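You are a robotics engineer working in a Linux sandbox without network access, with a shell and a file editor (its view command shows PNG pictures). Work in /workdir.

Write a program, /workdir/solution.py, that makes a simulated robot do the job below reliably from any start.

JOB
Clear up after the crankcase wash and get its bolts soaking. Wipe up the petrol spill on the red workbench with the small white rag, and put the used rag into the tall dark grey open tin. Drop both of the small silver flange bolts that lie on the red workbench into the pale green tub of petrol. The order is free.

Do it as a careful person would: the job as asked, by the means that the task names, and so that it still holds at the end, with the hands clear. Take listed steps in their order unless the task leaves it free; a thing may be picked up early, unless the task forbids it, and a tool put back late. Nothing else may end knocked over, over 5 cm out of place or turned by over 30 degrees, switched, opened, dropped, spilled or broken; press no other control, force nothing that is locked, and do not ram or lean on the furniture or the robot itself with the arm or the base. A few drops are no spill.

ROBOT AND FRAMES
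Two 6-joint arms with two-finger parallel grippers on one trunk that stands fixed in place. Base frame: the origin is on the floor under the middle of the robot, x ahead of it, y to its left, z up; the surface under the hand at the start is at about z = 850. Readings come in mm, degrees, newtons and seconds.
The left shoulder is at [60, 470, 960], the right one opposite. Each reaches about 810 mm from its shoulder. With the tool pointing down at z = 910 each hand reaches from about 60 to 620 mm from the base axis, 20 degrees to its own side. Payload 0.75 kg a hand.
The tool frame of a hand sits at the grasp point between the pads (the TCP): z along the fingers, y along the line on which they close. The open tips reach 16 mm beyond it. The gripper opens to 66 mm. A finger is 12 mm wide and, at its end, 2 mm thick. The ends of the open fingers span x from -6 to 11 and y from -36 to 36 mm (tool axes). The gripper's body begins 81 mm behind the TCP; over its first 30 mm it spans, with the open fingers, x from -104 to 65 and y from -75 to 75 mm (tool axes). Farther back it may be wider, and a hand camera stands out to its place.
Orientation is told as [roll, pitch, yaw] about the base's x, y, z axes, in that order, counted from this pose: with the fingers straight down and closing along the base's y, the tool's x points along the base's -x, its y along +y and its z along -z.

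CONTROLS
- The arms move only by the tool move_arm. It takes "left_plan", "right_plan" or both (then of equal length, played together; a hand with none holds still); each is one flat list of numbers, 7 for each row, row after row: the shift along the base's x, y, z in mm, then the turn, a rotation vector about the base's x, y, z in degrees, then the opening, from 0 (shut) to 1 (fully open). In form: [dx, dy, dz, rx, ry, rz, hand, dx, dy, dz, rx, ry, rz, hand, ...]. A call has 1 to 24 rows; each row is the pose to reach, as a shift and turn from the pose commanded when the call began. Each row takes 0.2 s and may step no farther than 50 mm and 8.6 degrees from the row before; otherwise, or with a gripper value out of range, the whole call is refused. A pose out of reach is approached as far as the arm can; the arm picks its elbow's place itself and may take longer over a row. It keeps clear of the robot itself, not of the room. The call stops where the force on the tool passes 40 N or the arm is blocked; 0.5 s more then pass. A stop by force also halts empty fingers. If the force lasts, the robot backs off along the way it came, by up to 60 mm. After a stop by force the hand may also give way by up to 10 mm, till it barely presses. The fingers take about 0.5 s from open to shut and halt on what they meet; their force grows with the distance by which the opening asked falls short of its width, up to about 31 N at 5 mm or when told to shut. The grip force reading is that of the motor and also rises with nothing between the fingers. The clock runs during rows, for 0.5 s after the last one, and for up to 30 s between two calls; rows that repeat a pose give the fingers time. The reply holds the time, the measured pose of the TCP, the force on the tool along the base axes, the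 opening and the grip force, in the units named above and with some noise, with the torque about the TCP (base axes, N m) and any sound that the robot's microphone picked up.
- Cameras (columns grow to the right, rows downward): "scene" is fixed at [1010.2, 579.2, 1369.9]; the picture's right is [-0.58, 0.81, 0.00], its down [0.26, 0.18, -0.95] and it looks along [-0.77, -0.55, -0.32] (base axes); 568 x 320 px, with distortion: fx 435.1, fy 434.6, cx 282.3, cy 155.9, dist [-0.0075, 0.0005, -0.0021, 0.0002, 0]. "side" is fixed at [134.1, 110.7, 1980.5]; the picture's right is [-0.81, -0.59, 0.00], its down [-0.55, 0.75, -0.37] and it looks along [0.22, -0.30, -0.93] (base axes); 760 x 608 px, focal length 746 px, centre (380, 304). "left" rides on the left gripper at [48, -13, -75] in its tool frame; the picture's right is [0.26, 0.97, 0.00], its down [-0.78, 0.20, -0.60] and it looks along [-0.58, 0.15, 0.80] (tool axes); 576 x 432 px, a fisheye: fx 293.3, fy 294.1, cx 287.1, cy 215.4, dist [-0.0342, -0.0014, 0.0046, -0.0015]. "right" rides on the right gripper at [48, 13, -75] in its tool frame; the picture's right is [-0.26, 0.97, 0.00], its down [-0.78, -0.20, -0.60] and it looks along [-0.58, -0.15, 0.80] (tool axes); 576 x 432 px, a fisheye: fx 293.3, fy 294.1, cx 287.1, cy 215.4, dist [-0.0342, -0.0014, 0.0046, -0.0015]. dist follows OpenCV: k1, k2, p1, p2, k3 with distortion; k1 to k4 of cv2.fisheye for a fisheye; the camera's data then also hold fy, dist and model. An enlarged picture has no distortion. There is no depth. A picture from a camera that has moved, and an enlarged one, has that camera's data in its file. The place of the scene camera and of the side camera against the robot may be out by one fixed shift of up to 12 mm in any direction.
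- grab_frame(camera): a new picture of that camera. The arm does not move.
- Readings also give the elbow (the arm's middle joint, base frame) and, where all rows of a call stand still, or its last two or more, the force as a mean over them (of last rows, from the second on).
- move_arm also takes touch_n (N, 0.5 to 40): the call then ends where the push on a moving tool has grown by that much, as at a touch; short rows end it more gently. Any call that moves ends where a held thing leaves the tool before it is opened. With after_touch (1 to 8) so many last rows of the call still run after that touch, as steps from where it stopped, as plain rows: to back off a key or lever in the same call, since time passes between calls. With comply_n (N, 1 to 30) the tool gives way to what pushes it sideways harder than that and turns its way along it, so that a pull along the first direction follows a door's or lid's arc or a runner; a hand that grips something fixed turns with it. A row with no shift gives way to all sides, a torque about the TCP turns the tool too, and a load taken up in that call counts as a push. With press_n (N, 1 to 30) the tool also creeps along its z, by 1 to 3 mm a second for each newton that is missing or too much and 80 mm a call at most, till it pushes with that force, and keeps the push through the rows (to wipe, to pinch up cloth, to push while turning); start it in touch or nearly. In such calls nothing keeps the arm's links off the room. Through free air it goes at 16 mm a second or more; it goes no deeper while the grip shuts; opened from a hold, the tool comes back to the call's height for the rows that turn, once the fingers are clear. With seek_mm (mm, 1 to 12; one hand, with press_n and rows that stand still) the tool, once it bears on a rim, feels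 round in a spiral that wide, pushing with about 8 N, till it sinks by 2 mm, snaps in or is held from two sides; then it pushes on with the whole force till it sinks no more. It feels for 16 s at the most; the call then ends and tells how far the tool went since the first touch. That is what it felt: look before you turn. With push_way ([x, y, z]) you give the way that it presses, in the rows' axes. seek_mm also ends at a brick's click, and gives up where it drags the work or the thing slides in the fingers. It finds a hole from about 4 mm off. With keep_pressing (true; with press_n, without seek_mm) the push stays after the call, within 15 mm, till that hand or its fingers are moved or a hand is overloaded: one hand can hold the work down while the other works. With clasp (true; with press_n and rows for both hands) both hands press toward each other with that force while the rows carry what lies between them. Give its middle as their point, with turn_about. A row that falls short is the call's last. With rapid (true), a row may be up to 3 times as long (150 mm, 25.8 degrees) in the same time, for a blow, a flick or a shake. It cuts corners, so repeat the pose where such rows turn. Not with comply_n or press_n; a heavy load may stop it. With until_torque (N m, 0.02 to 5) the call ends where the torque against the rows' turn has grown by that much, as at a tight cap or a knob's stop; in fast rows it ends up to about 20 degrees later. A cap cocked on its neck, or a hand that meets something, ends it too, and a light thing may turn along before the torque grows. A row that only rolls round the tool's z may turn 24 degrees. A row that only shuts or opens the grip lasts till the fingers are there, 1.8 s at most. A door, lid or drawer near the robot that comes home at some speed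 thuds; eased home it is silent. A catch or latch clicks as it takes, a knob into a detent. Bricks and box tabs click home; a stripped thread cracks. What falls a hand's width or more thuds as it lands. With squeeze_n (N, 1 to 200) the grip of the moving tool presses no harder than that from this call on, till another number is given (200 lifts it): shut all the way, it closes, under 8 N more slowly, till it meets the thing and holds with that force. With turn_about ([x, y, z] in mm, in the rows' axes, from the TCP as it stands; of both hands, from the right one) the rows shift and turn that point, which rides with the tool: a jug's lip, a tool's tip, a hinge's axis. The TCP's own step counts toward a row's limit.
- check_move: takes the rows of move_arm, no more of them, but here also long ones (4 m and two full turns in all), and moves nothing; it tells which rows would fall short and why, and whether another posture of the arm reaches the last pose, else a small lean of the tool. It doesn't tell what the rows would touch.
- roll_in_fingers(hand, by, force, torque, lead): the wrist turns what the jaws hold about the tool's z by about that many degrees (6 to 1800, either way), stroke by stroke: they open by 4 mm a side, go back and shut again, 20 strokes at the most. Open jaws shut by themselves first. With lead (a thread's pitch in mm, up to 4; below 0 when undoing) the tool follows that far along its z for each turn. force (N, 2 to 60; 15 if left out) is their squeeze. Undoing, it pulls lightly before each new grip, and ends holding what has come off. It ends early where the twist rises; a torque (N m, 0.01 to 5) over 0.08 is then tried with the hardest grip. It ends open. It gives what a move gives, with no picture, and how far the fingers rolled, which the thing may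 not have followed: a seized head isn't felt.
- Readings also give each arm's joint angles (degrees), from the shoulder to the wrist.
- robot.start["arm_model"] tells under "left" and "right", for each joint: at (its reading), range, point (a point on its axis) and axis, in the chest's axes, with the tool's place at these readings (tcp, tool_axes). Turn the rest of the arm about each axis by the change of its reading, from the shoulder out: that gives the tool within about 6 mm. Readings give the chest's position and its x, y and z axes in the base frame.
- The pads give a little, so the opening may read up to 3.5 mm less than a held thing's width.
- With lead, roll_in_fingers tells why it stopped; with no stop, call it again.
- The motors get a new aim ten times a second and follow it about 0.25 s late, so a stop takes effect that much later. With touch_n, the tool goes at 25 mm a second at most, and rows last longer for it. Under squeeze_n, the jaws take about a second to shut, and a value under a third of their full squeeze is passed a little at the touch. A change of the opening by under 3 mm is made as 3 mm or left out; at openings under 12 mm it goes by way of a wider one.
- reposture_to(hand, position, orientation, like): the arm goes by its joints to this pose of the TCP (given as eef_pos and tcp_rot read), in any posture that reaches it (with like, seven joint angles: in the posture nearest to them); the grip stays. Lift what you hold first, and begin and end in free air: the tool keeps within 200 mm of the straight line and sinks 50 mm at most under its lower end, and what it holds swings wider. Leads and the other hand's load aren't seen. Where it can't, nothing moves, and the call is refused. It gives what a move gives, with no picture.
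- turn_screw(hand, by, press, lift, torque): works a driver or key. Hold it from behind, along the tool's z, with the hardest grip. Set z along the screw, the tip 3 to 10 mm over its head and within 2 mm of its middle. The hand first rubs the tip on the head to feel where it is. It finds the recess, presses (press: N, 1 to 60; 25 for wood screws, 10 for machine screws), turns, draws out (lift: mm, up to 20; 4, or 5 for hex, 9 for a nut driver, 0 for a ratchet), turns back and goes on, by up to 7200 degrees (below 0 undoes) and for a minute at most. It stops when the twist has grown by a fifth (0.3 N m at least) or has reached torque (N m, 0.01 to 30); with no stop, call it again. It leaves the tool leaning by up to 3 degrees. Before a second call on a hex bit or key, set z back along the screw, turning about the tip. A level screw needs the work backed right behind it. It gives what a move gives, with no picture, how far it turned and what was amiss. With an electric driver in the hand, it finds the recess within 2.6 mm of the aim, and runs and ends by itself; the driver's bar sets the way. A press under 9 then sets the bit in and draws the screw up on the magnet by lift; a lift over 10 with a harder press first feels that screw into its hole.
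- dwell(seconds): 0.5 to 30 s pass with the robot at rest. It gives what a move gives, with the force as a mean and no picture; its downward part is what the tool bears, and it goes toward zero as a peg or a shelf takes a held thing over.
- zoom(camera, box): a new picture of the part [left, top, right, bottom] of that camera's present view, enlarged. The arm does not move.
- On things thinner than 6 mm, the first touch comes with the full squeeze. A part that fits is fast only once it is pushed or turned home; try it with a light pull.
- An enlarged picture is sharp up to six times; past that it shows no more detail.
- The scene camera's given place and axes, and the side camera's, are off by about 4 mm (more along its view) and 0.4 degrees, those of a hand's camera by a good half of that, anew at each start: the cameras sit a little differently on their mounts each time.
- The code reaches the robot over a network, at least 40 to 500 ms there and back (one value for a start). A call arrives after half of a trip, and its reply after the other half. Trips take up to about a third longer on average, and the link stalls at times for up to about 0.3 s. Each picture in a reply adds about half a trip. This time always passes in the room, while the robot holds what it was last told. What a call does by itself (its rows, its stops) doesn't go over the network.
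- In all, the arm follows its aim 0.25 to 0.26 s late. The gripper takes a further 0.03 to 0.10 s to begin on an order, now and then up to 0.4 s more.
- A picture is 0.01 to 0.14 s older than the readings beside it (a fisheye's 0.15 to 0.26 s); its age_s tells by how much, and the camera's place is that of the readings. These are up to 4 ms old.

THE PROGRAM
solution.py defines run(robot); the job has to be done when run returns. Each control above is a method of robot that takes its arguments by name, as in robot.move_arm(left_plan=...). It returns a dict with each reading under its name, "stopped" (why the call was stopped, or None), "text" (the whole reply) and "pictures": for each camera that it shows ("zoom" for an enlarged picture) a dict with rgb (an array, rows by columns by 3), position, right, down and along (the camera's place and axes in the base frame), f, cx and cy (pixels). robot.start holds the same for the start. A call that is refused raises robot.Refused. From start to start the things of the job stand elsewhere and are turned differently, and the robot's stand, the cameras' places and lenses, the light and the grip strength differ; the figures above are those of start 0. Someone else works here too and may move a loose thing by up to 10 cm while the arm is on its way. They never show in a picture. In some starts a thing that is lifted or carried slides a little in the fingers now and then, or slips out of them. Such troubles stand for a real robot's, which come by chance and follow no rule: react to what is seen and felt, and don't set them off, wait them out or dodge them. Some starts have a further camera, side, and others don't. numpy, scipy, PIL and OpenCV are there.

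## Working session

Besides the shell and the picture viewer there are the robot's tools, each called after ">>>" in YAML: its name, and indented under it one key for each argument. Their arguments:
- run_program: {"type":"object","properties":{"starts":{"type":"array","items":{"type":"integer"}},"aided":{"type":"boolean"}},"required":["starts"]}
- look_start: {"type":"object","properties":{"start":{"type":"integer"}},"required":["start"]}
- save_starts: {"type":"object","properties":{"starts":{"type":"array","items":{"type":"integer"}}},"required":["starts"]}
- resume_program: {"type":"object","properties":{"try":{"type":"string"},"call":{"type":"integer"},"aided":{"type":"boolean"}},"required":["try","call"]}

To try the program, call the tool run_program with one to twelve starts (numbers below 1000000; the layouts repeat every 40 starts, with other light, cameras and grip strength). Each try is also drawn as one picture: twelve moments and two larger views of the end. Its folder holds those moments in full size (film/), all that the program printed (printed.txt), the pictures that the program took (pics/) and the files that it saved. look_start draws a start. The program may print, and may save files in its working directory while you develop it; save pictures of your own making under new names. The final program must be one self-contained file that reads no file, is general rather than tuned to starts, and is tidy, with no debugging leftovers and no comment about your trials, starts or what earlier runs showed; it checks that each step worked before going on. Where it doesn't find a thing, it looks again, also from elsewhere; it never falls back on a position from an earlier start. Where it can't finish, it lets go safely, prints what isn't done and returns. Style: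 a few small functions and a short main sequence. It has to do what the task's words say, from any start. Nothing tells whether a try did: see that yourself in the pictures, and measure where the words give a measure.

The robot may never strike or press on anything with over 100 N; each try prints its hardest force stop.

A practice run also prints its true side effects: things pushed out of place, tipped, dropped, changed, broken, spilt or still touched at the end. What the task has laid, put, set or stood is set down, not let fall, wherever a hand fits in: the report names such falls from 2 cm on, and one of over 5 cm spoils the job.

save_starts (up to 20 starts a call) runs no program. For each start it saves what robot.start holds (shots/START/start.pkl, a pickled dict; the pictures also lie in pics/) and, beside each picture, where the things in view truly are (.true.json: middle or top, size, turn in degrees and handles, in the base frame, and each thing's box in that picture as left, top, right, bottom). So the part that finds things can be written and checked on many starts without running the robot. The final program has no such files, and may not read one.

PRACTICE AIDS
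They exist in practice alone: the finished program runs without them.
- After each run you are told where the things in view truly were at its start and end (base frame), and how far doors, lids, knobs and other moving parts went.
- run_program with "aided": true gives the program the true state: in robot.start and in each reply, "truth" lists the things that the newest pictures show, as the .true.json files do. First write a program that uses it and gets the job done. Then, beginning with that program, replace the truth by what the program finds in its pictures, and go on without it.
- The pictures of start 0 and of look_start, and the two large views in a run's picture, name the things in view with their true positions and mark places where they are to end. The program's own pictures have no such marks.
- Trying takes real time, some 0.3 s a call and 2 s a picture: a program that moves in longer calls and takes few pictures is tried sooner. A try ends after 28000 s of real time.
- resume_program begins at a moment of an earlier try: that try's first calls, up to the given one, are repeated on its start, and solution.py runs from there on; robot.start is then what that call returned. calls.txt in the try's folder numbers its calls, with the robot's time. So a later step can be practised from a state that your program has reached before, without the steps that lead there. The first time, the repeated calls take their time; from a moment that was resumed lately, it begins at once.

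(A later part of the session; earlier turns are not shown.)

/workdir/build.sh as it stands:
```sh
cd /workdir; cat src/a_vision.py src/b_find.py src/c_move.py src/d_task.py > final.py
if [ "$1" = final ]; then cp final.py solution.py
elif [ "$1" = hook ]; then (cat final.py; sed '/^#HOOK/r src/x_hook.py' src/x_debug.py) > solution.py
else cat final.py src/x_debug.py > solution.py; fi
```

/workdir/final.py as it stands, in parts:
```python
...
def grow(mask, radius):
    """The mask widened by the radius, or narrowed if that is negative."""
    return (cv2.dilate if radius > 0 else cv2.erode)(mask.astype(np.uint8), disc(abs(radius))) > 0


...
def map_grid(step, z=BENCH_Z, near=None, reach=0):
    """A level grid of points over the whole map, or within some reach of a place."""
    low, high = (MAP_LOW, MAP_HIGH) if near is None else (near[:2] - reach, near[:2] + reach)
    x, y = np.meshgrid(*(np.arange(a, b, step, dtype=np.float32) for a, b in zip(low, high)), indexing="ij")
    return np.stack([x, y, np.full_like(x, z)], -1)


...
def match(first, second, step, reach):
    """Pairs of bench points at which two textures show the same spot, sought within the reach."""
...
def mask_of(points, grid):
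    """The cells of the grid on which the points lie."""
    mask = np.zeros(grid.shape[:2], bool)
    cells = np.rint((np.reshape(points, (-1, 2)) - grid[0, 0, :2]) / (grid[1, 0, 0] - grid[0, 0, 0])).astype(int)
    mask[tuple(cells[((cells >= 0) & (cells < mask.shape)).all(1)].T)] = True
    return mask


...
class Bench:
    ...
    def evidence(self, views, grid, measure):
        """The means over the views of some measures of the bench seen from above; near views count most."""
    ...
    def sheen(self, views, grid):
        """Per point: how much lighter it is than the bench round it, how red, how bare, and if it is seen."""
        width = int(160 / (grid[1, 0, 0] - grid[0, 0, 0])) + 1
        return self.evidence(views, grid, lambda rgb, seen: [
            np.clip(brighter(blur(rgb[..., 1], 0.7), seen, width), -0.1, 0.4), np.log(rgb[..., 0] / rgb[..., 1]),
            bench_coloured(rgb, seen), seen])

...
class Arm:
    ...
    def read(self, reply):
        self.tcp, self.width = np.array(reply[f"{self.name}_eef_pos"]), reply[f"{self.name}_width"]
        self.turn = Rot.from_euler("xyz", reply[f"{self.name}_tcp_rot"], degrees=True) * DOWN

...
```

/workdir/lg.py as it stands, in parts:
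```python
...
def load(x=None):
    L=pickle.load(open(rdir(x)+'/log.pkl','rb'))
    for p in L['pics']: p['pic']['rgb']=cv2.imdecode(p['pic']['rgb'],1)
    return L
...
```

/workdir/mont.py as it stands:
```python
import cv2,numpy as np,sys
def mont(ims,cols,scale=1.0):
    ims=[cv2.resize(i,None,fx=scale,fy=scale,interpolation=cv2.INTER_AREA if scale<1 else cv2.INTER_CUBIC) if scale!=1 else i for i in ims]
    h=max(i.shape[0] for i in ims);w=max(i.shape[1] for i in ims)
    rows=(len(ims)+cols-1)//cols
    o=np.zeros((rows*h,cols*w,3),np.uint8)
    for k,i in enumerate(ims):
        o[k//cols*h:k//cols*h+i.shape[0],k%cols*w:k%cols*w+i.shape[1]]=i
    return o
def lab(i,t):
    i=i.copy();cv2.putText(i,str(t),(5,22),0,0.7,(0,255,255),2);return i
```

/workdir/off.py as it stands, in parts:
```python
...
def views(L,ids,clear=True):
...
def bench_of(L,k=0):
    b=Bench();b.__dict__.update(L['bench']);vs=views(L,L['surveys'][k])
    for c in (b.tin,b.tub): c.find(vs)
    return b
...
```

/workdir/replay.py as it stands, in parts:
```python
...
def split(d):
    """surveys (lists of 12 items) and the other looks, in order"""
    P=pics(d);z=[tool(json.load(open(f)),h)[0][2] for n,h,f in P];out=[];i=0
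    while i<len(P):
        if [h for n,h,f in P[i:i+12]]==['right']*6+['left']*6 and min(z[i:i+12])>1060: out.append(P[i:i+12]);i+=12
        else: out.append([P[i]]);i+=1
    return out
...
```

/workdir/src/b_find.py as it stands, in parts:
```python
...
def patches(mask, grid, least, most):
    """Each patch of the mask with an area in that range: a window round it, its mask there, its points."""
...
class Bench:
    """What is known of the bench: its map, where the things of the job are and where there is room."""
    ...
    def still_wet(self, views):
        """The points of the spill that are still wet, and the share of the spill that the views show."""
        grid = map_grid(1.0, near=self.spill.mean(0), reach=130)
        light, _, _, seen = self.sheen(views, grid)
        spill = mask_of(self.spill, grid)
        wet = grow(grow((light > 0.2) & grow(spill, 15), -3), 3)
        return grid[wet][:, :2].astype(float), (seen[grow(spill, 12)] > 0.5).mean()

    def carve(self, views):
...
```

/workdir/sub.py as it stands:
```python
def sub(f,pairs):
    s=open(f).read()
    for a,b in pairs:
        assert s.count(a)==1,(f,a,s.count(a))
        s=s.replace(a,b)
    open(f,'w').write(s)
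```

```bash
cd /workdir; cat off.py; cat spillcheck.py; cat src/x_debug.py; ls runs | tail -30; cat runs/019_start62/log.txt | cut -c1-200 | tail -70
```

```text
from lg import *
exec(open('final.py').read())
def views(L,ids,clear=True):
    out=[]
    for i in ids:
        p=L['pics'][i];hs=[]
        v=View(p['pic'],[]);v.correct(p['error'])
        if clear: v.clear=np.unpackbits(p['clear']).reshape(432,576)>0
        else:
            R=turn_of(p['pose']);t=p['pose'][:3]-R.apply([0,0,16]);r=v.read_pos,v.read_rot
            D=Rot.from_rotvec(p['error'][3:],degrees=True);t=v.read_pos+D.inv().apply(t-v.pos);R=D.inv()*R
            v=View(p['pic'],[t+R.apply((np.array(h)+[0,1.5,0])*[1,s,1]) for h in FINGER_HULLS for s in(-1,1)]);v.correct(p['error'])
        v.rgb=balanced(p['pic']['rgb'],v.clear);out.append(v)
    return out
def bench_of(L,k=0):
    b=Bench();b.__dict__.update(L['bench']);vs=views(L,L['surveys'][k])
    for c in (b.tin,b.tub): c.find(vs)
    return b
def g8(x): return cv2.cvtColor(np.clip(x*255,0,255).astype(np.uint8),8)
def c8(rgb,seen): return (np.clip(rgb[...,::-1]*100,0,255)*(0.4+0.6*seen[...,None])).astype(np.uint8)
"""python3 spillcheck.py runs/NNN_*: before/after top-down crops of the spill from a run's own pics -> v/a.jpg"""
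from replay import *
from multiprocessing import Pool
def one(d):
    G=[g for g in split(d) if len(g)>1];b=Bench()
    vs,b.joint=build_map([view(i) for i in G[0]]);b.update(vs);E={v.hand:v.error for v in vs}
    ws=[view(i) for i in G[-1]]
    for w in ws: w.correct(E[w.hand]);locate(w,b.joint)
    ws=[w for w in ws if w.fitted];grid=map_grid(1.0,near=b.spill.mean(0),reach=95);ims=[]
    for x in (vs,ws):
        rgb=np.dstack(b.evidence(x,grid,lambda rgb,seen:list(np.moveaxis(rgb,-1,0))));ims.append(c8(rgb,np.ones(rgb.shape[:2]))[:190,:190])
    wet,share=b.still_wet(ws)
    return lab(np.ascontiguousarray(np.vstack(ims)),d.split('start')[1]),(d.split('start')[1],len(wet),round(float(share),2))
if __name__=='__main__':
    with Pool(2) as p: R=p.map(one,sys.argv[1:])
    cv2.imwrite('v/a.jpg',cv2.resize(np.hstack([r[0] for r in R]),None,fx=0.75,fy=0.75,interpolation=cv2.INTER_AREA),[1,90]);print('start, wet mm2 left, share seen:',[r[1] for r in R])


# ---- development logging (not part of the final program)
import pickle, time, traceback
TXT=open('log.txt','w'); PICS=[]; STATE={}; T0=time.time()
def say(*a): print(*a,file=TXT,flush=True)
def rnd(x,n=0): return np.round(np.array(x,float),n).tolist() if n else np.round(np.array(x,float)).astype(int).tolist()
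class Spy:
    def __init__(s,r): s.r=r;s.start=r.start;s.Refused=r.Refused;s.last=None;s.truth={};s.n=0
    def __getattr__(s,k):
        def f(**kw):
            o=getattr(s.r,k)(**kw);s.last=o;s.n+=1
            if k=='move_arm':
                s.move=o
                if 'sound' in o['text'].lower() or 'heard' in o['text'].lower(): say('      SOUND',[l for l in o['text'].split('\n') if 'sound' in l.lower() or 'heard' in l.lower()])
            for t in o.get('truth',[]) or []:
                c=np.array(t['centre'])
                if t['name'] in s.truth and np.linalg.norm(c-s.truth[t['name']])>8 and c[2]<(865 if 'bolt' in t['name'] else 855 if 'rag' in t['name'] else 2000): say('      TRUTH moved',t['name'],rnd(s.truth[t['name']]),rnd(c))
                s.truth[t['name']]=c
            return o
        return f
def wrap(owner,name,after):
    g=getattr(owner,name) if not isinstance(owner,dict) else owner[name]
    def f(*a,**k):
        try: r=g(*a,**k)
        except Upset as e:
            after(e,*a,**k);raise
        after(r,*a,**k);return r
    if isinstance(owner,dict): owner[name]=f
    else: setattr(owner,name,f)
def _follow(r,arm,poses,**k):
    o=arm.robot.move;p=arm.pose
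    say(f"{arm.robot.n} t{o['t']:.0f}/{time.time()-T0:.0f} {arm.name[0]} {len(poses)} at",rnd(p),'err',rnd(p-poses[-1]),'F',rnd(o[arm.name+'_force']),'w',arm.width,o[arm.name+'_finger_force'],'P' if 'press_n' in k else '',r or '')
def _look(v,arm,**k):
    pic=dict(arm.robot.last['pictures'][arm.name]);PICS.append(dict(pic=pic,error=v.error,clear=np.packbits(v.clear),pose=arm.pose,hand=arm.name,load=arm.load,truth=arm.robot.last.get('truth')));v.id=len(PICS)-1
    say(f'   look {v.id}',v.fitted,rnd(v.error,1),'true',rnd(arm.pose,1))
def _update(r,b,views):
    say('   SURVEY',[v.id for v in views],'tin',b.tin.centre,'tub',b.tub.centre,'rag',None if b.rag is None else (rnd(b.rag.mean(0)),len(b.rag)*4),'spill',None if b.spill is None else (rnd(b.spill.mean(0)),len(b.spill)*4),'front',b.front)
    for v in views: PICS[v.id]['error']=v.error
    STATE.setdefault('surveys',[]).append([v.id for v in views]);STATE['bench']={k:v for k,v in b.__dict__.items() if k in('joint','spill','others','front')}
wrap(Arm,'follow',_follow);wrap(Arm,'look',_look);wrap(Bench,'update',_update)
wrap(Bench,'find_bolts',lambda r,*a:say('   bolts',[(rnd(b[0],1),round(b[1]),round(float(b[2]),2)) for b in r]))
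wrap(Bench,'still_wet',lambda r,*a:say('   wet',len(r[0]),round(r[1],2),rnd(r[0].mean(0)) if len(r[0]) else ''))
wrap(Container,'likeness',lambda r,c,*a:say('   like',c.name,round(float(r.max()),2)))
wrap(Container,'find',lambda r,c,*a,**k:say('   find',c.name,r,c.centre))
for _n in('survey','take_bolt','take_rag','pinch','rub','deliver','set_down'):
    wrap(globals(),_n,lambda r,*a,_n=_n,**k:say('== END',_n,r if isinstance(r,(Upset,bool)) else ''))
#HOOK
_run=run
def run(robot):
    t=time.time()
    try: _run(Spy(robot))
    except Exception: say(traceback.format_exc());print(traceback.format_exc()[-600:])
    finally:
        for p in PICS:
            if p['pic']['rgb'].ndim==3: p['pic']['rgb']=cv2.imencode('.png',p['pic']['rgb'])[1]
        pickle.dump(dict(pics=PICS,**STATE),open('log.pkl','wb'));say('real',round(time.time()-t),'cpu',round(time.process_time()))
016_start333334
016_start400000
016_start513203
016_start654336
016_start71649
016_start777006
016_start880005
016_start90007
016_start999977
017_start20
017_start21
017_start22
017_start23
017_start24
017_start25
017_start26
017_start27
017_start28
017_start29
018_start28
019_start23
019_start25
019_start26
019_start28
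019_start31418
019_start43
019_start62
019_start67
019_start68
019_start69
   wet 0 1.0 
123 t247/713 r 1 at [353, -123, 1117, -1, -1, 62] err [-1, 2, -5, 0, 1, 0] F [-15, -19, -17] w 2.5 4.0  
124 t250/725 r 2 at [523, -341, 1123, -10, -6, 30] err [-1, -1, 1, 0, 0, 0] F [-24, -6, -18] w 2.5 4.1  
125 t251/730 r 1 at [529, -339, 1077, -9, -5, 30] err [5, 1, -15, 2, 1, 0] F [27, 6, 12] w 2.5 3.8  
   look 23 True [-5.3, -0.1, -2.7, -1.4, 1.7, 2.2] true [522.3, -337.1, 1075.1, -8.3, -6.4, 29.6]
   like tin 0.39
   find tin True [ 524. -340.]
127 t253/739 r 1 at [519, -338, 1097, -9, -7, 30] err [-3, -1, 5, -1, 0, 0] F [-14, -4, -14] w 2.5 4.3  
128 t254/743 r 2 at [526, -339, 1096, -11, -6, 30] err [2, 1, 4, 0, 0, 0] F [17, 4, 10] w 2.5 3.9  
129 t255/747 r 1 at [525, -340, 1088, -10, -6, 30] err [1, 0, -4, 0, 0, 0] F [21, 5, 12] w 2.5 4.4  
130 t258/760 r 6 at [520, -342, 965, -1, 0, 30] err [-4, -2, 15, -1, 0, 0] F [4, 1, 8] w 2.5 4.2  
131 t260/764 r 1 at [519, -342, 963, -1, 0, 30] err [0, 0, -2, 0, 0, 0] F [4, 1, 6] w 26.6 0.0  
132 t263/768 r 6 at [529, -338, 1069, -8, -5, 30] err [5, 2, -23, 3, 1, 0] F [5, 2, -5] w 26.6 0.0  
== END deliver 
133 t265/769 r 1 at [506, -345, 1161, -10, -6, 30] err [-3, -1, 21, -2, -1, 0] F [-25, -6, -22] w 26.6 0.0  
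134 t267/772 r 2 at [304, -469, 1139, 0, 0, 0] err [4, 1, -1, 0, 0, 0] F [14, 1, 9] w 26.6 0.1  
135 t269/774 r 2 at [270, -426, 1142, 9, 3, 11] err [-5, -1, 3, -1, 0, -1] F [-7, -2, -9] w 65.5 0.2  
136 t270/775 r 1 at [276, -424, 1105, 10, 2, 12] err [1, 1, 1, 0, 0, 0] F [8, 3, 9] w 65.5 0.1  
   look 24 True [-4.8, 1.1, -3.2, -0.2, 2.0, 2.1] true [276.0, -421.5, 1105.9, 10.7, 1.0, 12.2]
138 t273/780 r 2 at [264, -156, 1102, 8, 5, 32] err [-1, -1, -4, 0, 0, 0] F [-11, -16, -14] w 65.5 0.0  
139 t274/781 r 1 at [265, -154, 1097, 8, 5, 32] err [0, 1, 3, 0, 0, 0] F [3, 4, 9] w 65.5 0.1  
   look 25 True [1.5, -1.0, -2.3, -1.6, 1.2, 2.1] true [271.9, -158.3, 1098.4, 7.4, 6.4, 31.8]
141 t277/785 r 2 at [372, -186, 1094, 1, 1, 27] err [-3, -1, -4, 1, 1, 0] F [-16, -13, -12] w 65.5 0.0  
142 t278/786 r 1 at [378, -183, 1069, 0, 0, 27] err [3, 2, -5, 0, 0, 0] F [11, 10, 9] w 65.5 0.0  
   look 26 True [0.1, -2.5, -1.5, -1.6, 1.5, 2.1] true [376.6, -183.5, 1069.6, 0.5, 0.4, 27.1]
144 t280/789 r 1 at [376, -184, 1072, 1, 0, 27] err [-1, -1, -2, 0, 0, 0] F [-9, -7, -11] w 65.5 0.0  
145 t282/792 r 2 at [336, -167, 1081, 1, 7, 87] err [1, -2, 7, 1, -1, 0] F [-11, -13, -10] w 65.5 0.2  
146 t283/793 r 1 at [336, -165, 1078, 0, 8, 87] err [1, 0, 4, 0, 0, 0] F [2, 2, 8] w 65.5 0.0  
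   look 27 True [-0.4, 1.4, -0.9, -2.1, 1.6, 1.9] true [334.1, -163.1, 1078.8, 0.5, 8.0, 87.1]
148 t285/796 r 1 at [334, -163, 1090, 1, 8, 87] err [-1, 0, -4, 0, 0, 0] F [-12, -17, -14] w 65.5 0.1  
149 t287/798 r 2 at [357, -332, 1090, 2, 12, 87] err [2, 3, -4, 1, 0, 0] F [16, 10, 9] w 65.5 0.1  
150 t288/799 r 1 at [356, -335, 1094, 1, 12, 87] err [1, 0, 0, 0, 0, 0] F [16, 10, 10] w 65.5 0.0  
   look 28 True [-3.9, 3.3, -2.1, -1.6, 2.3, 1.8] true [351.2, -332.3, 1092.6, 1.2, 11.6, 87.3]
152 t290/802 r 1 at [350, -334, 1103, 1, 11, 87] err [-1, -1, -1, 0, 0, 0] F [-3, -1, -11] w 65.5 0.0  
153 t292/805 r 2 at [339, -495, 1109, 1, 11, 87] err [4, 0, 5, 0, -1, 0] F [15, 2, 11] w 65.5 0.0  
154 t293/806 r 1 at [335, -496, 1103, 1, 12, 87] err [0, -1, -1, 0, 0, 0] F [15, 0, 11] w 65.5 0.1  
   look 29 True [-6.1, 6.7, -3.6, -0.7, 2.8, 1.7] true [331.8, -491.3, 1101.6, 1.1, 10.8, 86.9]
156 t295/810 r 1 at [326, -492, 1144, 0, 11, 87] err [-6, 0, 4, -1, 0, 0] F [-12, -1, -14] w 65.5 0.1  
157 t299/813 r 2 at [306, -470, 1138, 2, 1, 0] err [6, 0, -2, 2, 1, 0] F [12, 1, 8] w 65.5 0.1  
158 t300/815 r 1 at [299, -470, 1140, 1, 0, 0] err [-1, 0, 0, 1, 0, 0] F [14, 0, 12] w 65.5 0.0  
159 t302/816 l 2 at [270, 426, 1143, 9, -2, -12] err [-5, 1, 3, -1, 0, 0] F [-10, 4, -13] w 66.0 0.1  
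160 t303/817 l 1 at [276, 424, 1107, 10, -2, -12] err [1, -1, 3, 0, 0, 0] F [2, -1, 7] w 66.0 0.1  
   look 30 True [4.7, -2.9, 2.3, -1.7, 1.3, 3.9] true [277.7, 420.7, 1108.0, 11.1, 0.5, -8.3]
162 t306/822 l 2 at [265, 155, 1102, 9, -6, -32] err [0, 0, -6, 0, -1, 0] F [-9, 15, -12] w 66.0 0.1  
163 t307/823 l 1 at [266, 153, 1093, 9, -6, -32] err [1, -2, -1, 0, 0, 0] F [5, -8, 10] w 66.0 0.1  
   look 31 True [1.8, 0.9, 4.2, -0.1, 1.9, 3.9] true [262.6, 159.3, 1094.9, 9.3, -7.3, -32.1]
165 t309/827 l 2 at [371, 190, 1097, 0, 0, -27] err [-4, 5, 2, 0, 0, 0] F [-15, 12, -10] w 66.0 0.0  
166 t310/828 l 1 at [379, 185, 1078, -1, 1, -27] err [4, 0, 4, -1, 1, 0] F [3, -2, 7] w 66.0 0.0  
   look 32 True [0.6, -0.6, 4.6, -1.5, 2.5, 4.1] true [377.7, 182.4, 1077.9, -0.4, 2.0, -26.5]
168 t314/833 l 2 at [334, 163, 1073, 1, -8, -87] err [-1, -2, -5, 0, 0, 0] F [-8, 10, -6] w 66.0 0.0  
   look 33 True [-2.0, 2.2, 2.0, -1.1, 2.0, 4.4] true [334.0, 164.4, 1072.6, 0.3, -8.6, -86.3]
170 t316/836 l 1 at [333, 164, 1093, 0, -8, -86] err [-1, 0, -1, 0, 0, 0] F [-13, 18, -12] w 66.0 0.0  
171 t318/839 l 2 at [359, 331, 1088, 2, -12, -88] err [4, -4, -6, 1, 0, -1] F [9, -7, 3] w 66.0 0.0  
172 t319/840 l 1 at [355, 336, 1094, 1, -12, -87] err [0, 1, 0, 0, 0, 0] F [12, -9, 6] w 66.0 0.0  
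   look 34 True [-1.3, -0.9, -0.1, -1.8, 1.3, 4.3] true [355.9, 331.7, 1092.9, 0.2, -11.4, -86.9]
174 t321/843 l 1 at [355, 333, 1103, 0, -12, -87] err [-1, 1, -1, 0, 0, 0] F [0, 1, -8] w 66.0 0.0  
175 t323/845 l 2 at [336, 495, 1109, 0, -11, -87] err [1, 0, 5, 0, 1, 0] F [14, -3, 9] w 66.0 0.0  
176 t324/846 l 1 at [335, 495, 1104, 0, -12, -87] err [0, 0, 0, 0, 0, 0] F [13, 0, 9] w 66.0 0.0  
   look 35 True [0.1, -4.0, -2.2, -2.5, 0.3, 4.2] true [338.4, 491.0, 1102.7, -0.5, -11.1, -87.0]
178 t326/849 l 1 at [334, 491, 1141, -2, -11, -87] err [-4, 0, 1, -1, 0, 0] F [-10, 2, -12] w 66.0 0.0  
179 t330/853 l 2 at [307, 470, 1139, 1, 0, 0] err [7, 0, -1, 1, 0, 0] F [14, -2, 10] w 66.0 0.1  
180 t331/854 l 1 at [299, 471, 1140, 1, 0, 0] err [-1, 1, 0, 1, 0, 0] F [12, -1, 11] w 66.0 0.0  
   like tin 0.52
   find tin True [ 524. -340.]
   like tub 0.75
   find tub True [386.  32.]
   bolts []
   SURVEY [24, 25, 26, 27, 28, 29, 30, 31, 32, 33, 34, 35] tin [ 524. -340.] tub [386.  32.] rag None spill ([480, -197], 6596) front 280.0
== END survey 
real 862 cpu 56
```

```bash
cd /workdir; grep -nE "wet|END rub|SURVEY|look (2[0-3]|1[6-9]) " runs/019_start62/log.txt | cut -c1-200; cat > t40.py <<'E'
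from off import *
import re,glob
def wetviews(d):
    t=open(d+'/log.txt').read().split('\n');ids=[];last=None
    for l in t:
        m=re.match(r'\s+look (\d+)',l)
        if m: last=int(m.group(1))
        if l.startswith('   wet'): ids.append(last)
    return ids
E
cat lg.py; ls runs/*/log.pkl | wc -l
```

```text
54:   SURVEY [0, 1, 2, 3, 4, 5, 6, 7, 8, 9, 10, 11] tin [ 524. -340.] tub [386.  32.] rag ([683, -176], 6396) spill ([480, -197], 6596) front 280.0
89:   look 16 True [-0.6, -4.6, -0.9, -1.6, 1.4, 2.4] true [433.6, -114.5, 885.4, 0.2, -0.5, 16.0]
100:   look 17 True [1.7, -0.3, -0.6, -3.3, 0.2, 1.4] true [389.3, 37.0, 979.7, -22.3, -10.5, 89.8]
112:   look 18 True [-3.5, -6.2, -2.4, -2.8, 1.5, 1.5] true [670.9, -182.7, 957.9, -33.7, -6.4, 9.4]
114:   look 19 True [-4.1, -5.4, -2.0, -3.0, 1.1, 1.4] true [681.6, -176.7, 892.9, -34.3, -6.2, 10.1]
124:   look 20 True [-1.6, -3.0, 1.3, -2.5, 1.9, 0.8] true [445.1, -261.2, 940.2, -18.3, 29.7, 28.9]
129:== END rub 
132:   look 21 False [-1.6, -3.0, 1.3, -2.5, 1.9, 0.8] true [527.4, -242.1, 922.4, -18.4, 31.0, 30.2]
137:== END rub 
141:   look 22 True [1.4, 0.7, -0.6, -2.4, 1.3, 2.2] true [370.7, -105.6, 978.5, -1.3, -1.5, 61.6]
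142:   wet 0 1.0 
146:   look 23 True [-5.3, -0.1, -2.7, -1.4, 1.7, 2.2] true [522.3, -337.1, 1075.1, -8.3, -6.4, 29.6]
209:   SURVEY [24, 25, 26, 27, 28, 29, 30, 31, 32, 33, 34, 35] tin [ 524. -340.] tub [386.  32.] rag None spill ([480, -197], 6596) front 280.0
import sys,glob,pickle,os
from mont import *
def rdir(x=None):
    if x is None or x=='-': return max(glob.glob('runs/*'),key=os.path.getmtime)
    return x if '/' in x else sorted(glob.glob(f'runs/*_start{x}'))[-1]
def load(x=None):
    L=pickle.load(open(rdir(x)+'/log.pkl','rb'))
    for p in L['pics']: p['pic']['rgb']=cv2.imdecode(p['pic']['rgb'],1)
    return L
if __name__=='__main__':
    L=load(sys.argv[1]);ids=eval('np.r_['+sys.argv[2]+']')
    sc=float(sys.argv[3]) if len(sys.argv)>3 else 0.75
    cv2.imwrite('v/a.jpg',mont([lab(L['pics'][i]['pic']['rgb'][:,:,::-1],i) for i in ids],int(3/sc+0.01),sc),[1,88])
76
```

```bash
cd /workdir; cat >> t40.py <<'E'
if __name__=='__main__':
    rows=[]
    for d in sys.argv[1:]:
        L=load(d);b=bench_of(L);ids=wetviews(d)
        grid=map_grid(1.0,near=b.spill.mean(0),reach=100)
        row=[]
        for vs in (views(L,L['surveys'][0]),views(L,ids[-1:]),views(L,L['surveys'][-1])):
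            rgb=np.dstack(b.evidence(vs,grid,lambda rgb,seen:list(np.moveaxis(rgb,-1,0))))
            light,red,bare,seen=b.sheen(vs,grid)
            row+=[c8(rgb,seen>0.5)[:200,:200],g8((light+0.1)*2)[:200,:200]]
        rows.append(np.hstack(row))
    cv2.imwrite('v/a.jpg',np.vstack(rows),[1,90])
E
python3 t40.py runs/019_start62 runs/019_start23 runs/019_start67 runs/019_start25
```

```text
(no output)
```

View /workdir/v/a.jpg

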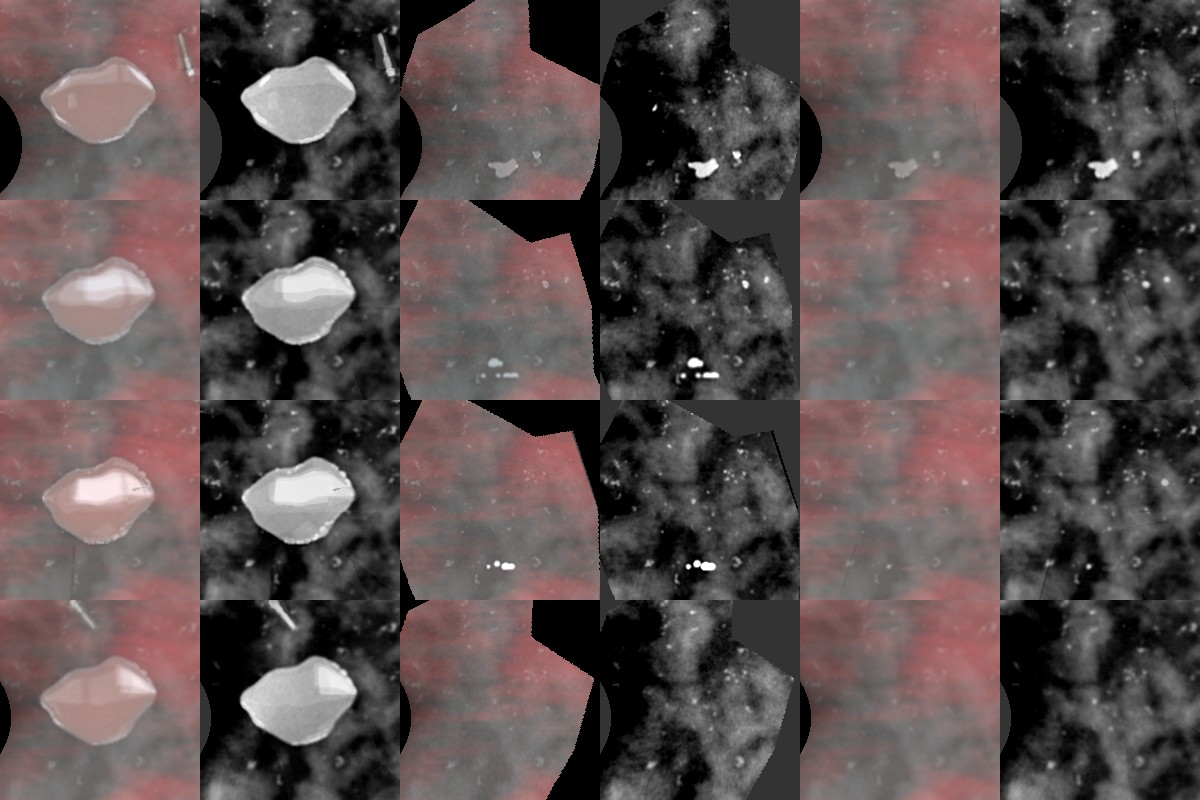

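```bash
cd /workdir; cat > t41.py <<'E'
from t40 import *
from multiprocessing import Pool
def one(d):
  try:
    L=load(d);ids=wetviews(d)
    if not ids or L.get('bench',{}).get('spill') is None: return None
    b=bench_of(L)
    grid=map_grid(1.0,near=b.spill.mean(0),reach=130);spill=mask_of(b.spill,grid);spill=grow(grow(spill,2),-1)
    l0=b.sheen(views(L,L['surveys'][0]),grid)[0]
    out=[]
    for i in ids[-1:]:
        vs=views(L,[i]);light,red,bare,seen=b.sheen(vs,grid)
        rgb=np.dstack(b.evidence(vs,grid,lambda rgb,seen:list(np.moveaxis(rgb,-1,0))))
        out.append((light,seen,rgb))
    return d,spill,l0,out
  except Exception as e: print(d,repr(e))
if __name__=='__main__':
    ds=[os.path.dirname(p) for p in sorted(glob.glob('runs/01[4-9]*/log.pkl'))]
    with Pool(3) as p: R=[r for r in p.map(one,ds) if r]
    pickle.dump(R,open('wet.pkl','wb'));print(len(R))
E
time python3 t41.py; nproc
```

```text
26
2
real	0m47.651s
user	1m28.840s
sys	0m3.843s
```

```bash
cd /workdir; cat > t42.py <<'E'
from t40 import *
R=pickle.load(open('wet.pkl','rb'));ims=[]
for d,spill,l0,out in R:
    light,seen,rgb=out[-1]
    zone=grow(spill,45)
    wet=grow(grow((light>0.2)&zone&(grow(spill,12)|~grow(l0>0.2,4)),-2),2)
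    wet3=grow(grow((light>0.2)&zone&(grow(spill,12)|~grow(l0>0.2,4)),-3),3)
    im=c8(rgb,seen>0.5)
    for m,c in((spill,(255,0,0)),(zone,(255,255,0)),(grow(wet,2),(0,255,0))):
        cv2.drawContours(im,cv2.findContours(m.astype(np.uint8),1,1)[0],-1,c,1)
    ims.append(lab(np.ascontiguousarray(im[20:240,20:240]),d[5:].replace('start','')))
    print(d,wet.sum(),wet3.sum(),[round(float((seen[grow(spill,r)]>0.5).mean()),2) for r in (12,30,45)])
cv2.imwrite('v/a.jpg',mont(ims,7,1),[1,88])
E
python3 t42.py
```

```text
runs/014_start161 85 78 [1.0, 0.94, 0.89]
runs/014_start179 0 0 [0.97, 0.91, 0.87]
runs/015_start179 0 0 [0.96, 0.9, 0.87]
runs/016_start123451 334 272 [0.99, 0.94, 0.87]
runs/016_start250012 0 0 [1.0, 1.0, 0.93]
runs/016_start31418 0 0 [1.0, 1.0, 0.93]
runs/016_start333334 0 0 [1.0, 1.0, 0.95]
runs/016_start400000 0 0 [1.0, 0.99, 0.93]
runs/016_start513203 0 0 [1.0, 0.94, 0.89]
runs/016_start654336 0 0 [1.0, 0.99, 0.94]
runs/016_start71649 0 0 [1.0, 0.94, 0.89]
runs/016_start777006 0 0 [1.0, 1.0, 0.96]
runs/016_start880005 0 0 [1.0, 1.0, 0.92]
runs/016_start90007 0 0 [1.0, 0.94, 0.85]
runs/016_start999977 798 795 [1.0, 0.97, 0.9]
runs/018_start28 0 0 [1.0, 0.99, 0.91]
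runs/019_start23 238 92 [1.0, 0.99, 0.92]
runs/019_start25 0 0 [1.0, 0.97, 0.89]
runs/019_start26 37 0 [1.0, 0.96, 0.92]
runs/019_start28 174 156 [1.0, 0.98, 0.92]
runs/019_start31418 0 0 [1.0, 1.0, 0.94]
runs/019_start43 79 56 [1.0, 0.95, 0.89]
runs/019_start62 352 291 [1.0, 0.95, 0.89]
runs/019_start67 151 96 [1.0, 1.0, 0.95]
runs/019_start68 0 0 [1.0, 1.0, 0.93]
runs/019_start69 0 0 [1.0, 0.98, 0.92]
```

View /workdir/v/a.jpg

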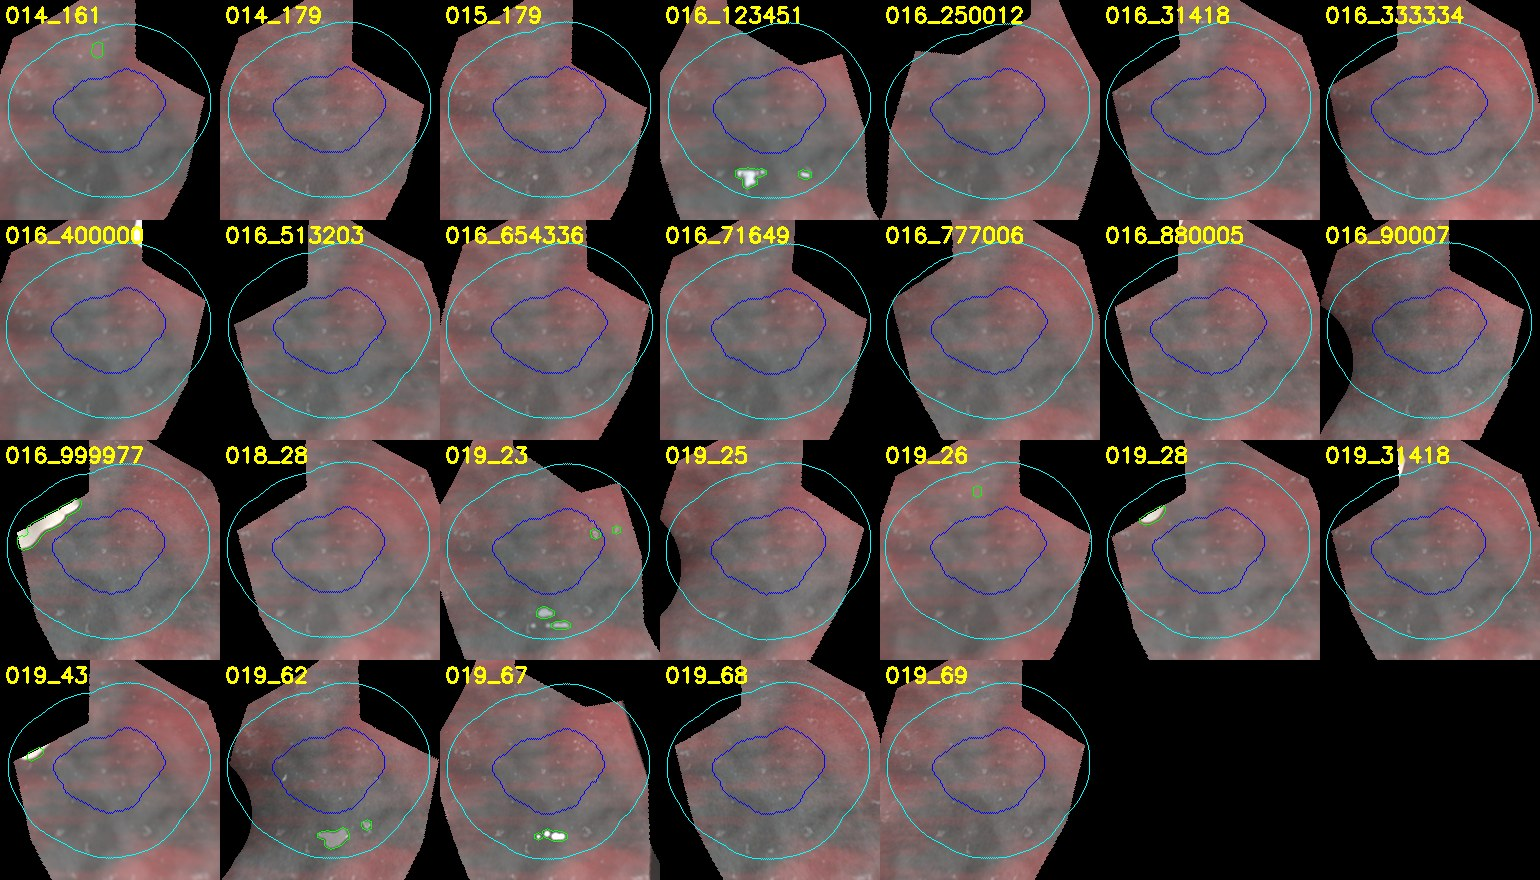

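```bash
cd /workdir; cp -r src src_v13; python3 - <<'E'
from sub import sub
sub('src/b_find.py',[('''        """The points of the spill that are still wet, and the share of the spill that the views show."""
        grid = map_grid(1.0, near=self.spill.mean(0), reach=130)
        light, _, _, seen = self.sheen(views, grid)
        spill = mask_of(self.spill, grid)
        wet = grow(grow((light > 0.2) & grow(spill, 15), -3), 3)
        return grid[wet][:, :2].astype(float), (seen[grow(spill, 12)] > 0.5).mean()
''','''        """The wet points of the spill and of smears round it, and the share of the spill that the views show."""
        grid = map_grid(1.0, near=self.spill.mean(0), reach=130)
        light, _, _, seen = self.sheen(views, grid)
        spill, wet = mask_of(self.spill, grid), np.empty((0, 2))
        for window, mask, points in patches(grow(grow((light > 0.2) & grow(spill, 45), -3), 3), grid, 0, np.inf):
            if spill[window][mask].any() or seen[window][grow(mask, 3)].min() > 0.5:  # else it is the rag's own edge
                wet = np.vstack([wet, points])
        return wet, (seen[grow(spill, 12)] > 0.5).mean()
''')])
E
bash build.sh; cat > t43.py <<'E'
from t40 import *
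R=pickle.load(open('wet.pkl','rb'))
for d,spill,l0,out in R:
    light,seen,rgb=out[-1];b=Bench();c=np.array([500.,0]);grid=map_grid(1.0,near=c,reach=130)[:spill.shape[0],:spill.shape[1]]
    n=0
    for window, mask, points in patches(grow(grow((light > 0.2) & grow(spill, 45), -3), 3)[:260,:260], grid, 0, np.inf):
        if spill[:260,:260][window][mask].any() or seen[:260,:260][window][grow(mask, 3)].min() > 0.5: n+=len(points)
    print(d[5:],n,end='; ')
E
python3 t43.py
```

```text
014_start161 78; 014_start179 0; 015_start179 0; 016_start123451 272; 016_start250012 0; 016_start31418 0; 016_start333334 0; 016_start400000 0; 016_start513203 0; 016_start654336 0; 016_start71649 0; 016_start777006 0; 016_start880005 0; 016_start90007 0; 016_start999977 0; 018_start28 0; 019_start23 92; 019_start25 0; 019_start26 0; 019_start28 0; 019_start31418 0; 019_start43 0; 019_start62 291; 019_start67 96; 019_start68 0; 019_start69 0; 
```

>>> run_program:
  starts: [62,123451,23,67]

```text
start 62: the program ran to its end; ended at 330 s after 178 calls; force stops 0; side effects: none; picture: runs/020_start62/film.png
truly, at the start (base frame, mm): white rag middle [690.0, -169.0, 850.0], its own corners [[751.0, -212.0, 851.0], [727.0, -132.0, 850.0], [648.0, -135.0, 850.0], [630.0, -190.0, 850.0]], 100% lying open; waste petrol tin middle [535.0, -341.0, 925.0], turned -83.0 degrees; short flange bolt middle [339.0, -186.0, 857.0], turned -137.0 degrees; pale green tub middle [391.0, 33.0, 893.0], turned -54.0 degrees; medium flange bolt middle [438.0, -113.0, 856.0], turned -163.0 degrees; lid middle [620.0, 420.0, 1065.0], turned 90.0 degrees; motor oil bottle middle [620.0, 420.0, 961.0], turned 90.0 degrees; air valve middle [562.0, -551.0, 976.0], turned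 to 0.0 degrees (shut 0.0, open 90.0)
truly, at the end (base frame, mm): white rag middle [523.0, -347.0, 860.0], its own corners [[576.0, -347.0, 857.0], [521.0, -324.0, 854.0], [507.0, -352.0, 857.0], [495.0, -331.0, 855.0]], 46% lying open; waste petrol tin middle [535.0, -341.0, 925.0], turned -83.0 degrees; short flange bolt middle [388.0, 26.0, 860.0], turned -101.0 degrees; pale green tub middle [391.0, 33.0, 893.0], turned -54.0 degrees; medium flange bolt middle [384.0, 5.0, 860.0], turned -17.0 degrees; air valve middle [562.0, -551.0, 976.0], turned to 0.0 degrees (shut 0.0, open 90.0); lid middle [620.0, 420.0, 1065.0], turned 90.0 degrees; motor oil bottle middle [620.0, 420.0, 961.0], turned 90.0 degrees
truly, parts that move: air valve turns from 0 (shut) to 90 (open) degrees: 0 at the start, 0 to 0 on the way, 0 at the end; degreaser spray trigger turns from 0 (shut) to 20 (open) degrees: -0 at the start, -0 to -0 on the way, -0 at the end
All done.

start 123451: the program ran to its end; ended at 448 s after 206 calls; force stops 0; side effects: none; picture: runs/020_start123451/film.png
truly, at the start (base frame, mm): white rag middle [640.0, -69.0, 850.0], its own corners [[701.0, -113.0, 851.0], [677.0, -32.0, 850.0], [598.0, -35.0, 850.0], [579.0, -91.0, 850.0]], 100% lying open; waste petrol tin middle [409.0, -308.0, 925.0], turned 145.0 degrees; short flange bolt middle [307.0, -92.0, 857.0], turned -153.0 degrees; pale green tub middle [334.0, 167.0, 893.0], turned 72.0 degrees; medium flange bolt middle [290.0, 56.0, 856.0], turned -68.0 degrees; lid middle [570.0, 520.0, 1065.0], turned 90.0 degrees; motor oil bottle middle [570.0, 520.0, 961.0], turned 90.0 degrees; air valve middle [512.0, -451.0, 976.0], turned to 0.0 degrees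 (shut 0.0, open 90.0); measuring jug middle [580.0, 360.0, 922.0], turned -70.0 degrees; degreaser spray trigger middle [570.0, 173.0, 1075.0], turned to -0.0 degrees (shut 0.0, open 20.0); degreaser spray middle [570.0, 210.0, 985.0], turned 90.0 degrees
truly, at the end (base frame, mm): white rag middle [398.0, -316.0, 859.0], its own corners [[427.0, -355.0, 854.0], [427.0, -284.0, 854.0], [360.0, -303.0, 862.0], [359.0, -332.0, 864.0]], 60% lying open; waste petrol tin middle [409.0, -308.0, 925.0], turned 145.0 degrees; short flange bolt middle [332.0, 148.0, 858.0], turned -118.0 degrees; pale green tub middle [334.0, 168.0, 893.0], turned 72.0 degrees; medium flange bolt middle [308.0, 180.0, 874.0], turned -101.0 degrees; air valve middle [512.0, -451.0, 976.0], turned to 0.0 degrees (shut 0.0, open 90.0); lid middle [570.0, 520.0, 1065.0], turned 90.0 degrees; motor oil bottle middle [570.0, 520.0, 961.0], turned 90.0 degrees; measuring jug middle [580.0, 360.0, 922.0], turned -70.0 degrees; degreaser spray trigger middle [570.0, 173.0, 1075.0], turned to -0.0 degrees (shut 0.0, open 20.0); degreaser spray middle [570.0, 210.0, 985.0], turned 90.0 degrees
truly, parts that move: air valve turns from 0 (shut) to 90 (open) degrees: 0 at the start, 0 to 0 on the way, 0 at the end; degreaser spray trigger turns from 0 (shut) to 20 (open) degrees: -0 at the start, -0 to -0 on the way, -0 at the end
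All done.

start 23: the program ran to its end; ended at 418 s after 198 calls; force stops 0; side effects: none; picture: runs/020_start23/film.png
truly, at the start (base frame, mm): white rag middle [640.0, -69.0, 850.0], its own corners [[701.0, -113.0, 851.0], [677.0, -32.0, 850.0], [598.0, -35.0, 850.0], [579.0, -91.0, 850.0]], 100% lying open; waste petrol tin middle [435.0, -369.0, 925.0], turned 76.0 degrees; short flange bolt middle [306.0, -22.0, 857.0], turned 170.0 degrees; pale green tub middle [374.0, 162.0, 893.0], turned 138.0 degrees; medium flange bolt middle [288.0, 50.0, 856.0], turned -128.0 degrees; lid middle [570.0, 520.0, 1065.0], turned 90.0 degrees; motor oil bottle middle [570.0, 520.0, 961.0], turned 90.0 degrees; measuring jug middle [580.0, 360.0, 922.0], turned -70.0 degrees; degreaser spray trigger middle [570.0, 173.0, 1075.0], turned to -0.0 degrees (shut 0.0, open 20.0); degreaser spray middle [570.0, 210.0, 985.0], turned 90.0 degrees
truly, at the end (base frame, mm): white rag middle [421.0, -377.0, 861.0], its own corners [[412.0, -405.0, 854.0], [442.0, -353.0, 854.0], [385.0, -357.0, 857.0], [410.0, -396.0, 864.0]], 35% lying open; waste petrol tin middle [435.0, -369.0, 925.0], turned 76.0 degrees; short flange bolt middle [379.0, 140.0, 858.0], turned -115.0 degrees; pale green tub middle [374.0, 162.0, 893.0], turned 138.0 degrees; medium flange bolt middle [349.0, 149.0, 860.0], turned -71.0 degrees; air valve middle [512.0, -451.0, 976.0], turned to 0.0 degrees (shut 0.0, open 90.0); lid middle [570.0, 520.0, 1065.0], turned 90.0 degrees; motor oil bottle middle [570.0, 520.0, 961.0], turned 90.0 degrees; measuring jug middle [580.0, 360.0, 922.0], turned -70.0 degrees; degreaser spray trigger middle [570.0, 173.0, 1075.0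], turned to -0.0 degrees (shut 0.0, open 20.0); degreaser spray middle [570.0, 210.0, 985.0], turned 90.0 degrees
truly, parts that move: degreaser spray trigger turns from 0 (shut) to 20 (open) degrees: -0 at the start, -0 to -0 on the way, -0 at the end; air valve turns from 0 (shut) to 90 (open) degrees: 0 at the start, 0 to 0 on the way, 0 at the end
All done.

start 67: the program ran to its end; ended at 451 s after 268 calls; force stops 0; side effects: none; picture: runs/020_start67/film.png
truly, at the start (base frame, mm): white rag middle [640.0, -69.0, 850.0], its own corners [[701.0, -113.0, 851.0], [677.0, -32.0, 850.0], [598.0, -35.0, 850.0], [579.0, -91.0, 850.0]], 100% lying open; waste petrol tin middle [445.0, -312.0, 925.0], turned -12.0 degrees; short flange bolt middle [329.0, -11.0, 857.0], turned 65.0 degrees; pale green tub middle [368.0, 188.0, 893.0], turned 134.0 degrees; medium flange bolt middle [315.0, -163.0, 856.0], turned 28.0 degrees; lid middle [570.0, 520.0, 1065.0], turned 90.0 degrees; motor oil bottle middle [570.0, 520.0, 961.0], turned 90.0 degrees; air valve middle [512.0, -451.0, 976.0], turned to 0.0 degrees (shut 0.0, open 90.0); measuring jug middle [580.0, 360.0, 922.0], turned -70.0 degrees; degreaser spray trigger middle [570.0, 173.0, 1075.0], turned to -0.0 degrees (shut 0.0, open 20.0); degreaser spray middle [570.0, 210.0, 985.0], turned 90.0 degrees
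truly, at the end (base frame, mm): white rag middle [433.0, -319.0, 862.0], its own corners [[450.0, -311.0, 854.0], [453.0, -287.0, 856.0], [410.0, -322.0, 854.0], [391.0, -326.0, 860.0]], 38% lying open; waste petrol tin middle [445.0, -312.0, 925.0], turned -12.0 degrees; short flange bolt middle [353.0, 192.0, 860.0], turned 156.0 degrees; pale green tub middle [369.0, 187.0, 893.0], turned 133.0 degrees; medium flange bolt middle [374.0, 202.0, 858.0], turned 159.0 degrees; air valve middle [512.0, -451.0, 976.0], turned to 0.0 degrees (shut 0.0, open 90.0); lid middle [570.0, 520.0, 1065.0], turned 90.0 degrees; motor oil bottle middle [570.0, 520.0, 961.0], turned 90.0 degrees; measuring jug middle [580.0, 360.0, 922.0], turned -70.0 degrees; degreaser spray trigger middle [570.0, 173.0, 1075.0], turned to -0.0 degrees (shut 0.0, open 20.0); degreaser spray middle [570.0, 210.0, 985.0], turned 90.0 degrees
truly, parts that move: air valve turns from 0 (shut) to 90 (open) degrees: 0 at the start, 0 to 0 on the way, 0 at the end; degreaser spray trigger turns from 0 (shut) to 20 (open) degrees: -0 at the start, -0 to -0 on the way, -0 at the end
Looking again: the tub is out of this arm's reach.
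All done.
```

```bash
cd /workdir; for s in 62 123451 23 67; do echo $s; grep -E "wet|END rub" runs/020_start$s/log.txt | tr '\n' ';'; echo; done; python3 t40.py runs/020_*; grep -n -B14 "END deliver" runs/020_start123451/log.txt | head -40 | cut -c1-150
```

```text
62
== END rub ;== END rub ;   wet 0 1.0 ;
123451
== END rub ;== END rub ;   wet 745 0.98 [475, -97];== END rub ;   wet 90 0.99 [508, -136];== END rub ;   wet 0 0.98 ;
23
== END rub ;== END rub ;   wet 485 1.0 [457, -79];== END rub ;   wet 0 1.0 ;
67
== END rub ;== END rub ;   wet 370 1.0 [492, -80];== END rub ;   wet 106 1.0 [498, -89];== END rub ;   wet 0 1.0 ;
66-57 t124/174 r 1 at [310, -93, 852, 0, 0, 29] err [0, 0, 0, 0, 0, 0] F [-2, -4, 10] w 3.9 33.0 P 
67-58 t126/176 r 1 at [307, -96, 907, 2, 2, 29] err [-3, -3, -23, 2, 2, 0] F [-1, -1, -9] w 3.9 32.9  
68-== END pinch 
69-== END take_bolt 
70-59 t128/178 r 1 at [309, -93, 1009, 2, 2, 29] err [2, 4, 0, 0, 0, 0] F [-1, -1, -10] w 3.9 33.1  
71-60 t132/182 r 2 at [333, 160, 1019, -24, -43, 60] err [0, -4, 10, 0, -1, 0] F [-9, -23, -4] w 3.9 33.1  
72-61 t133/184 r 1 at [334, 167, 986, -24, -43, 60] err [1, 3, 7, 0, -1, 0] F [3, 5, 6] w 3.9 33.1  
73-   look 14 True [-4.3, -2.9, -0.7, -0.2, -0.5, -0.2] true [329.7, 168.1, 984.2, -23.5, -43.8, 59.8]
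74-   like tub 0.72
75-   find tub True [333.5 164. ]
76-63 t136/189 r 2 at [332, 163, 978, -24, -41, 60] err [-1, -1, -7, 0, 1, 0] F [-8, -23, -5] w 3.9 32.7  
77-64 t138/191 r 1 at [332, 163, 935, -18, -31, 60] err [-2, -1, 0, 0, 0, 0] F [-12, -31, -4] w 3.9 32.4  
78-65 t140/196 r 1 at [332, 164, 936, -18, -31, 60] err [0, 1, 1, 0, 0, 0] F [4, 11, 4] w 26.1 0.0  
79-66 t142/198 r 1 at [336, 166, 954, -23, -39, 60] err [2, 2, -25, 1, 2, 0] F [12, 29, 1] w 26.1 0.0  
80:== END deliver 
--
95-80 t172/232 l 1 at [289, 56, 907, -3, -9, -67] err [-1, 4, -23, 1, -2, 0] F [1, 0, -8] w 3.9 33.2  
96-== END pinch 
97-== END take_bolt 
98-81 t174/234 l 1 at [290, 52, 1013, -3, -9, -67] err [1, -5, 4, 0, 0, 0] F [-1, 3, -8] w 3.9 32.4  
99-82 t176/236 l 2 at [337, 162, 1015, 0, 0, -60] err [3, -2, 6, 0, 0, 0] F [10, -14, 5] w 3.9 32.9  
100-83 t178/238 l 1 at [333, 166, 981, 0, 0, -60] err [-1, 2, 2, 0, 0, 0] F [11, -13, 3] w 3.9 33.3  
101-   look 17 True [-2.4, -1.7, -0.5, -4.4, 4.1, 3.6] true [332.0, 161.3, 985.1, -0.5, 2.2, -60.9]
102-   like tub 0.52
103-   find tub True [335. 164.]
104-85 t180/244 l 2 at [333, 166, 993, -1, 1, -60] err [-2, 2, 7, -1, 1, 0] F [-7, 10, -5] w 3.9 33.2  
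105-86 t182/245 l 1 at [336, 162, 984, -1, 1, -60] err [1, -2, 5, -1, 1, 0] F [-3, 4, 1] w 3.9 32.8  
106-87 t184/248 l 3 at [335, 164, 916, 0, 0, -60] err [0, 0, 1, 0, 0, 0] F [2, -2, 6] w 3.9 32.4  
107-88 t186/251 l 1 at [335, 164, 915, 0, 0, -60] err [0, 0, -1, 0, 0, 0] F [1, -1, 5] w 26.1 0.1  
108-89 t188/254 l 3 at [334, 166, 962, 1, -2, -60] err [-1, 2, -17, 1, -2, 0] F [0, 0, -8] w 26.1 0.1  
109:== END deliver 
--
170-150 t345/963 r 2 at [302, -80, 980, 1, -1, 89] err [4, 1, 5, 1, -1, -1] F [12, 18, 4] w 2.3 4.0  
171-151 t347/970 r 1 at [297, -81, 976, 0, 0, 90] err [-1, 0, 1, 0, 0, 0] F [12, 18, 4] w 2.3 3.6  
172-   look 26 True [0.6, -3.5, 4.6, -1.3, -1.2, -0.9] true [302.0, -83.7, 978.4, 0.1, -0.2, 90.4]
173-   wet 0 0.98 
174-153 t350/994 r 1 at [295, -91, 1133, -1, -1, 91] err [-3, 0, 11, -1, -1, 0] F [-12, -20, -18] w 2.3 3.9  
175-154 t353/1011 r 2 at [416, -303, 1115, 1, 1, 30] err [6, 5, -7, 1, 1, 0] F [14, 8, 7] w 2.3 3.4  
176-155 t354/1018 r 1 at [408, -311, 1093, 0, 0, 30] err [-2, -3, 1, 0, 0, 0] F [16, 9, 11] w 2.3 3.7  
177-   look 27 True [-1.2, 0.8, 0.4, -2.1, -0.6, -1.6] true [405.2, -309.2, 1089.7, 0.9, 0.8, 28.9]
```

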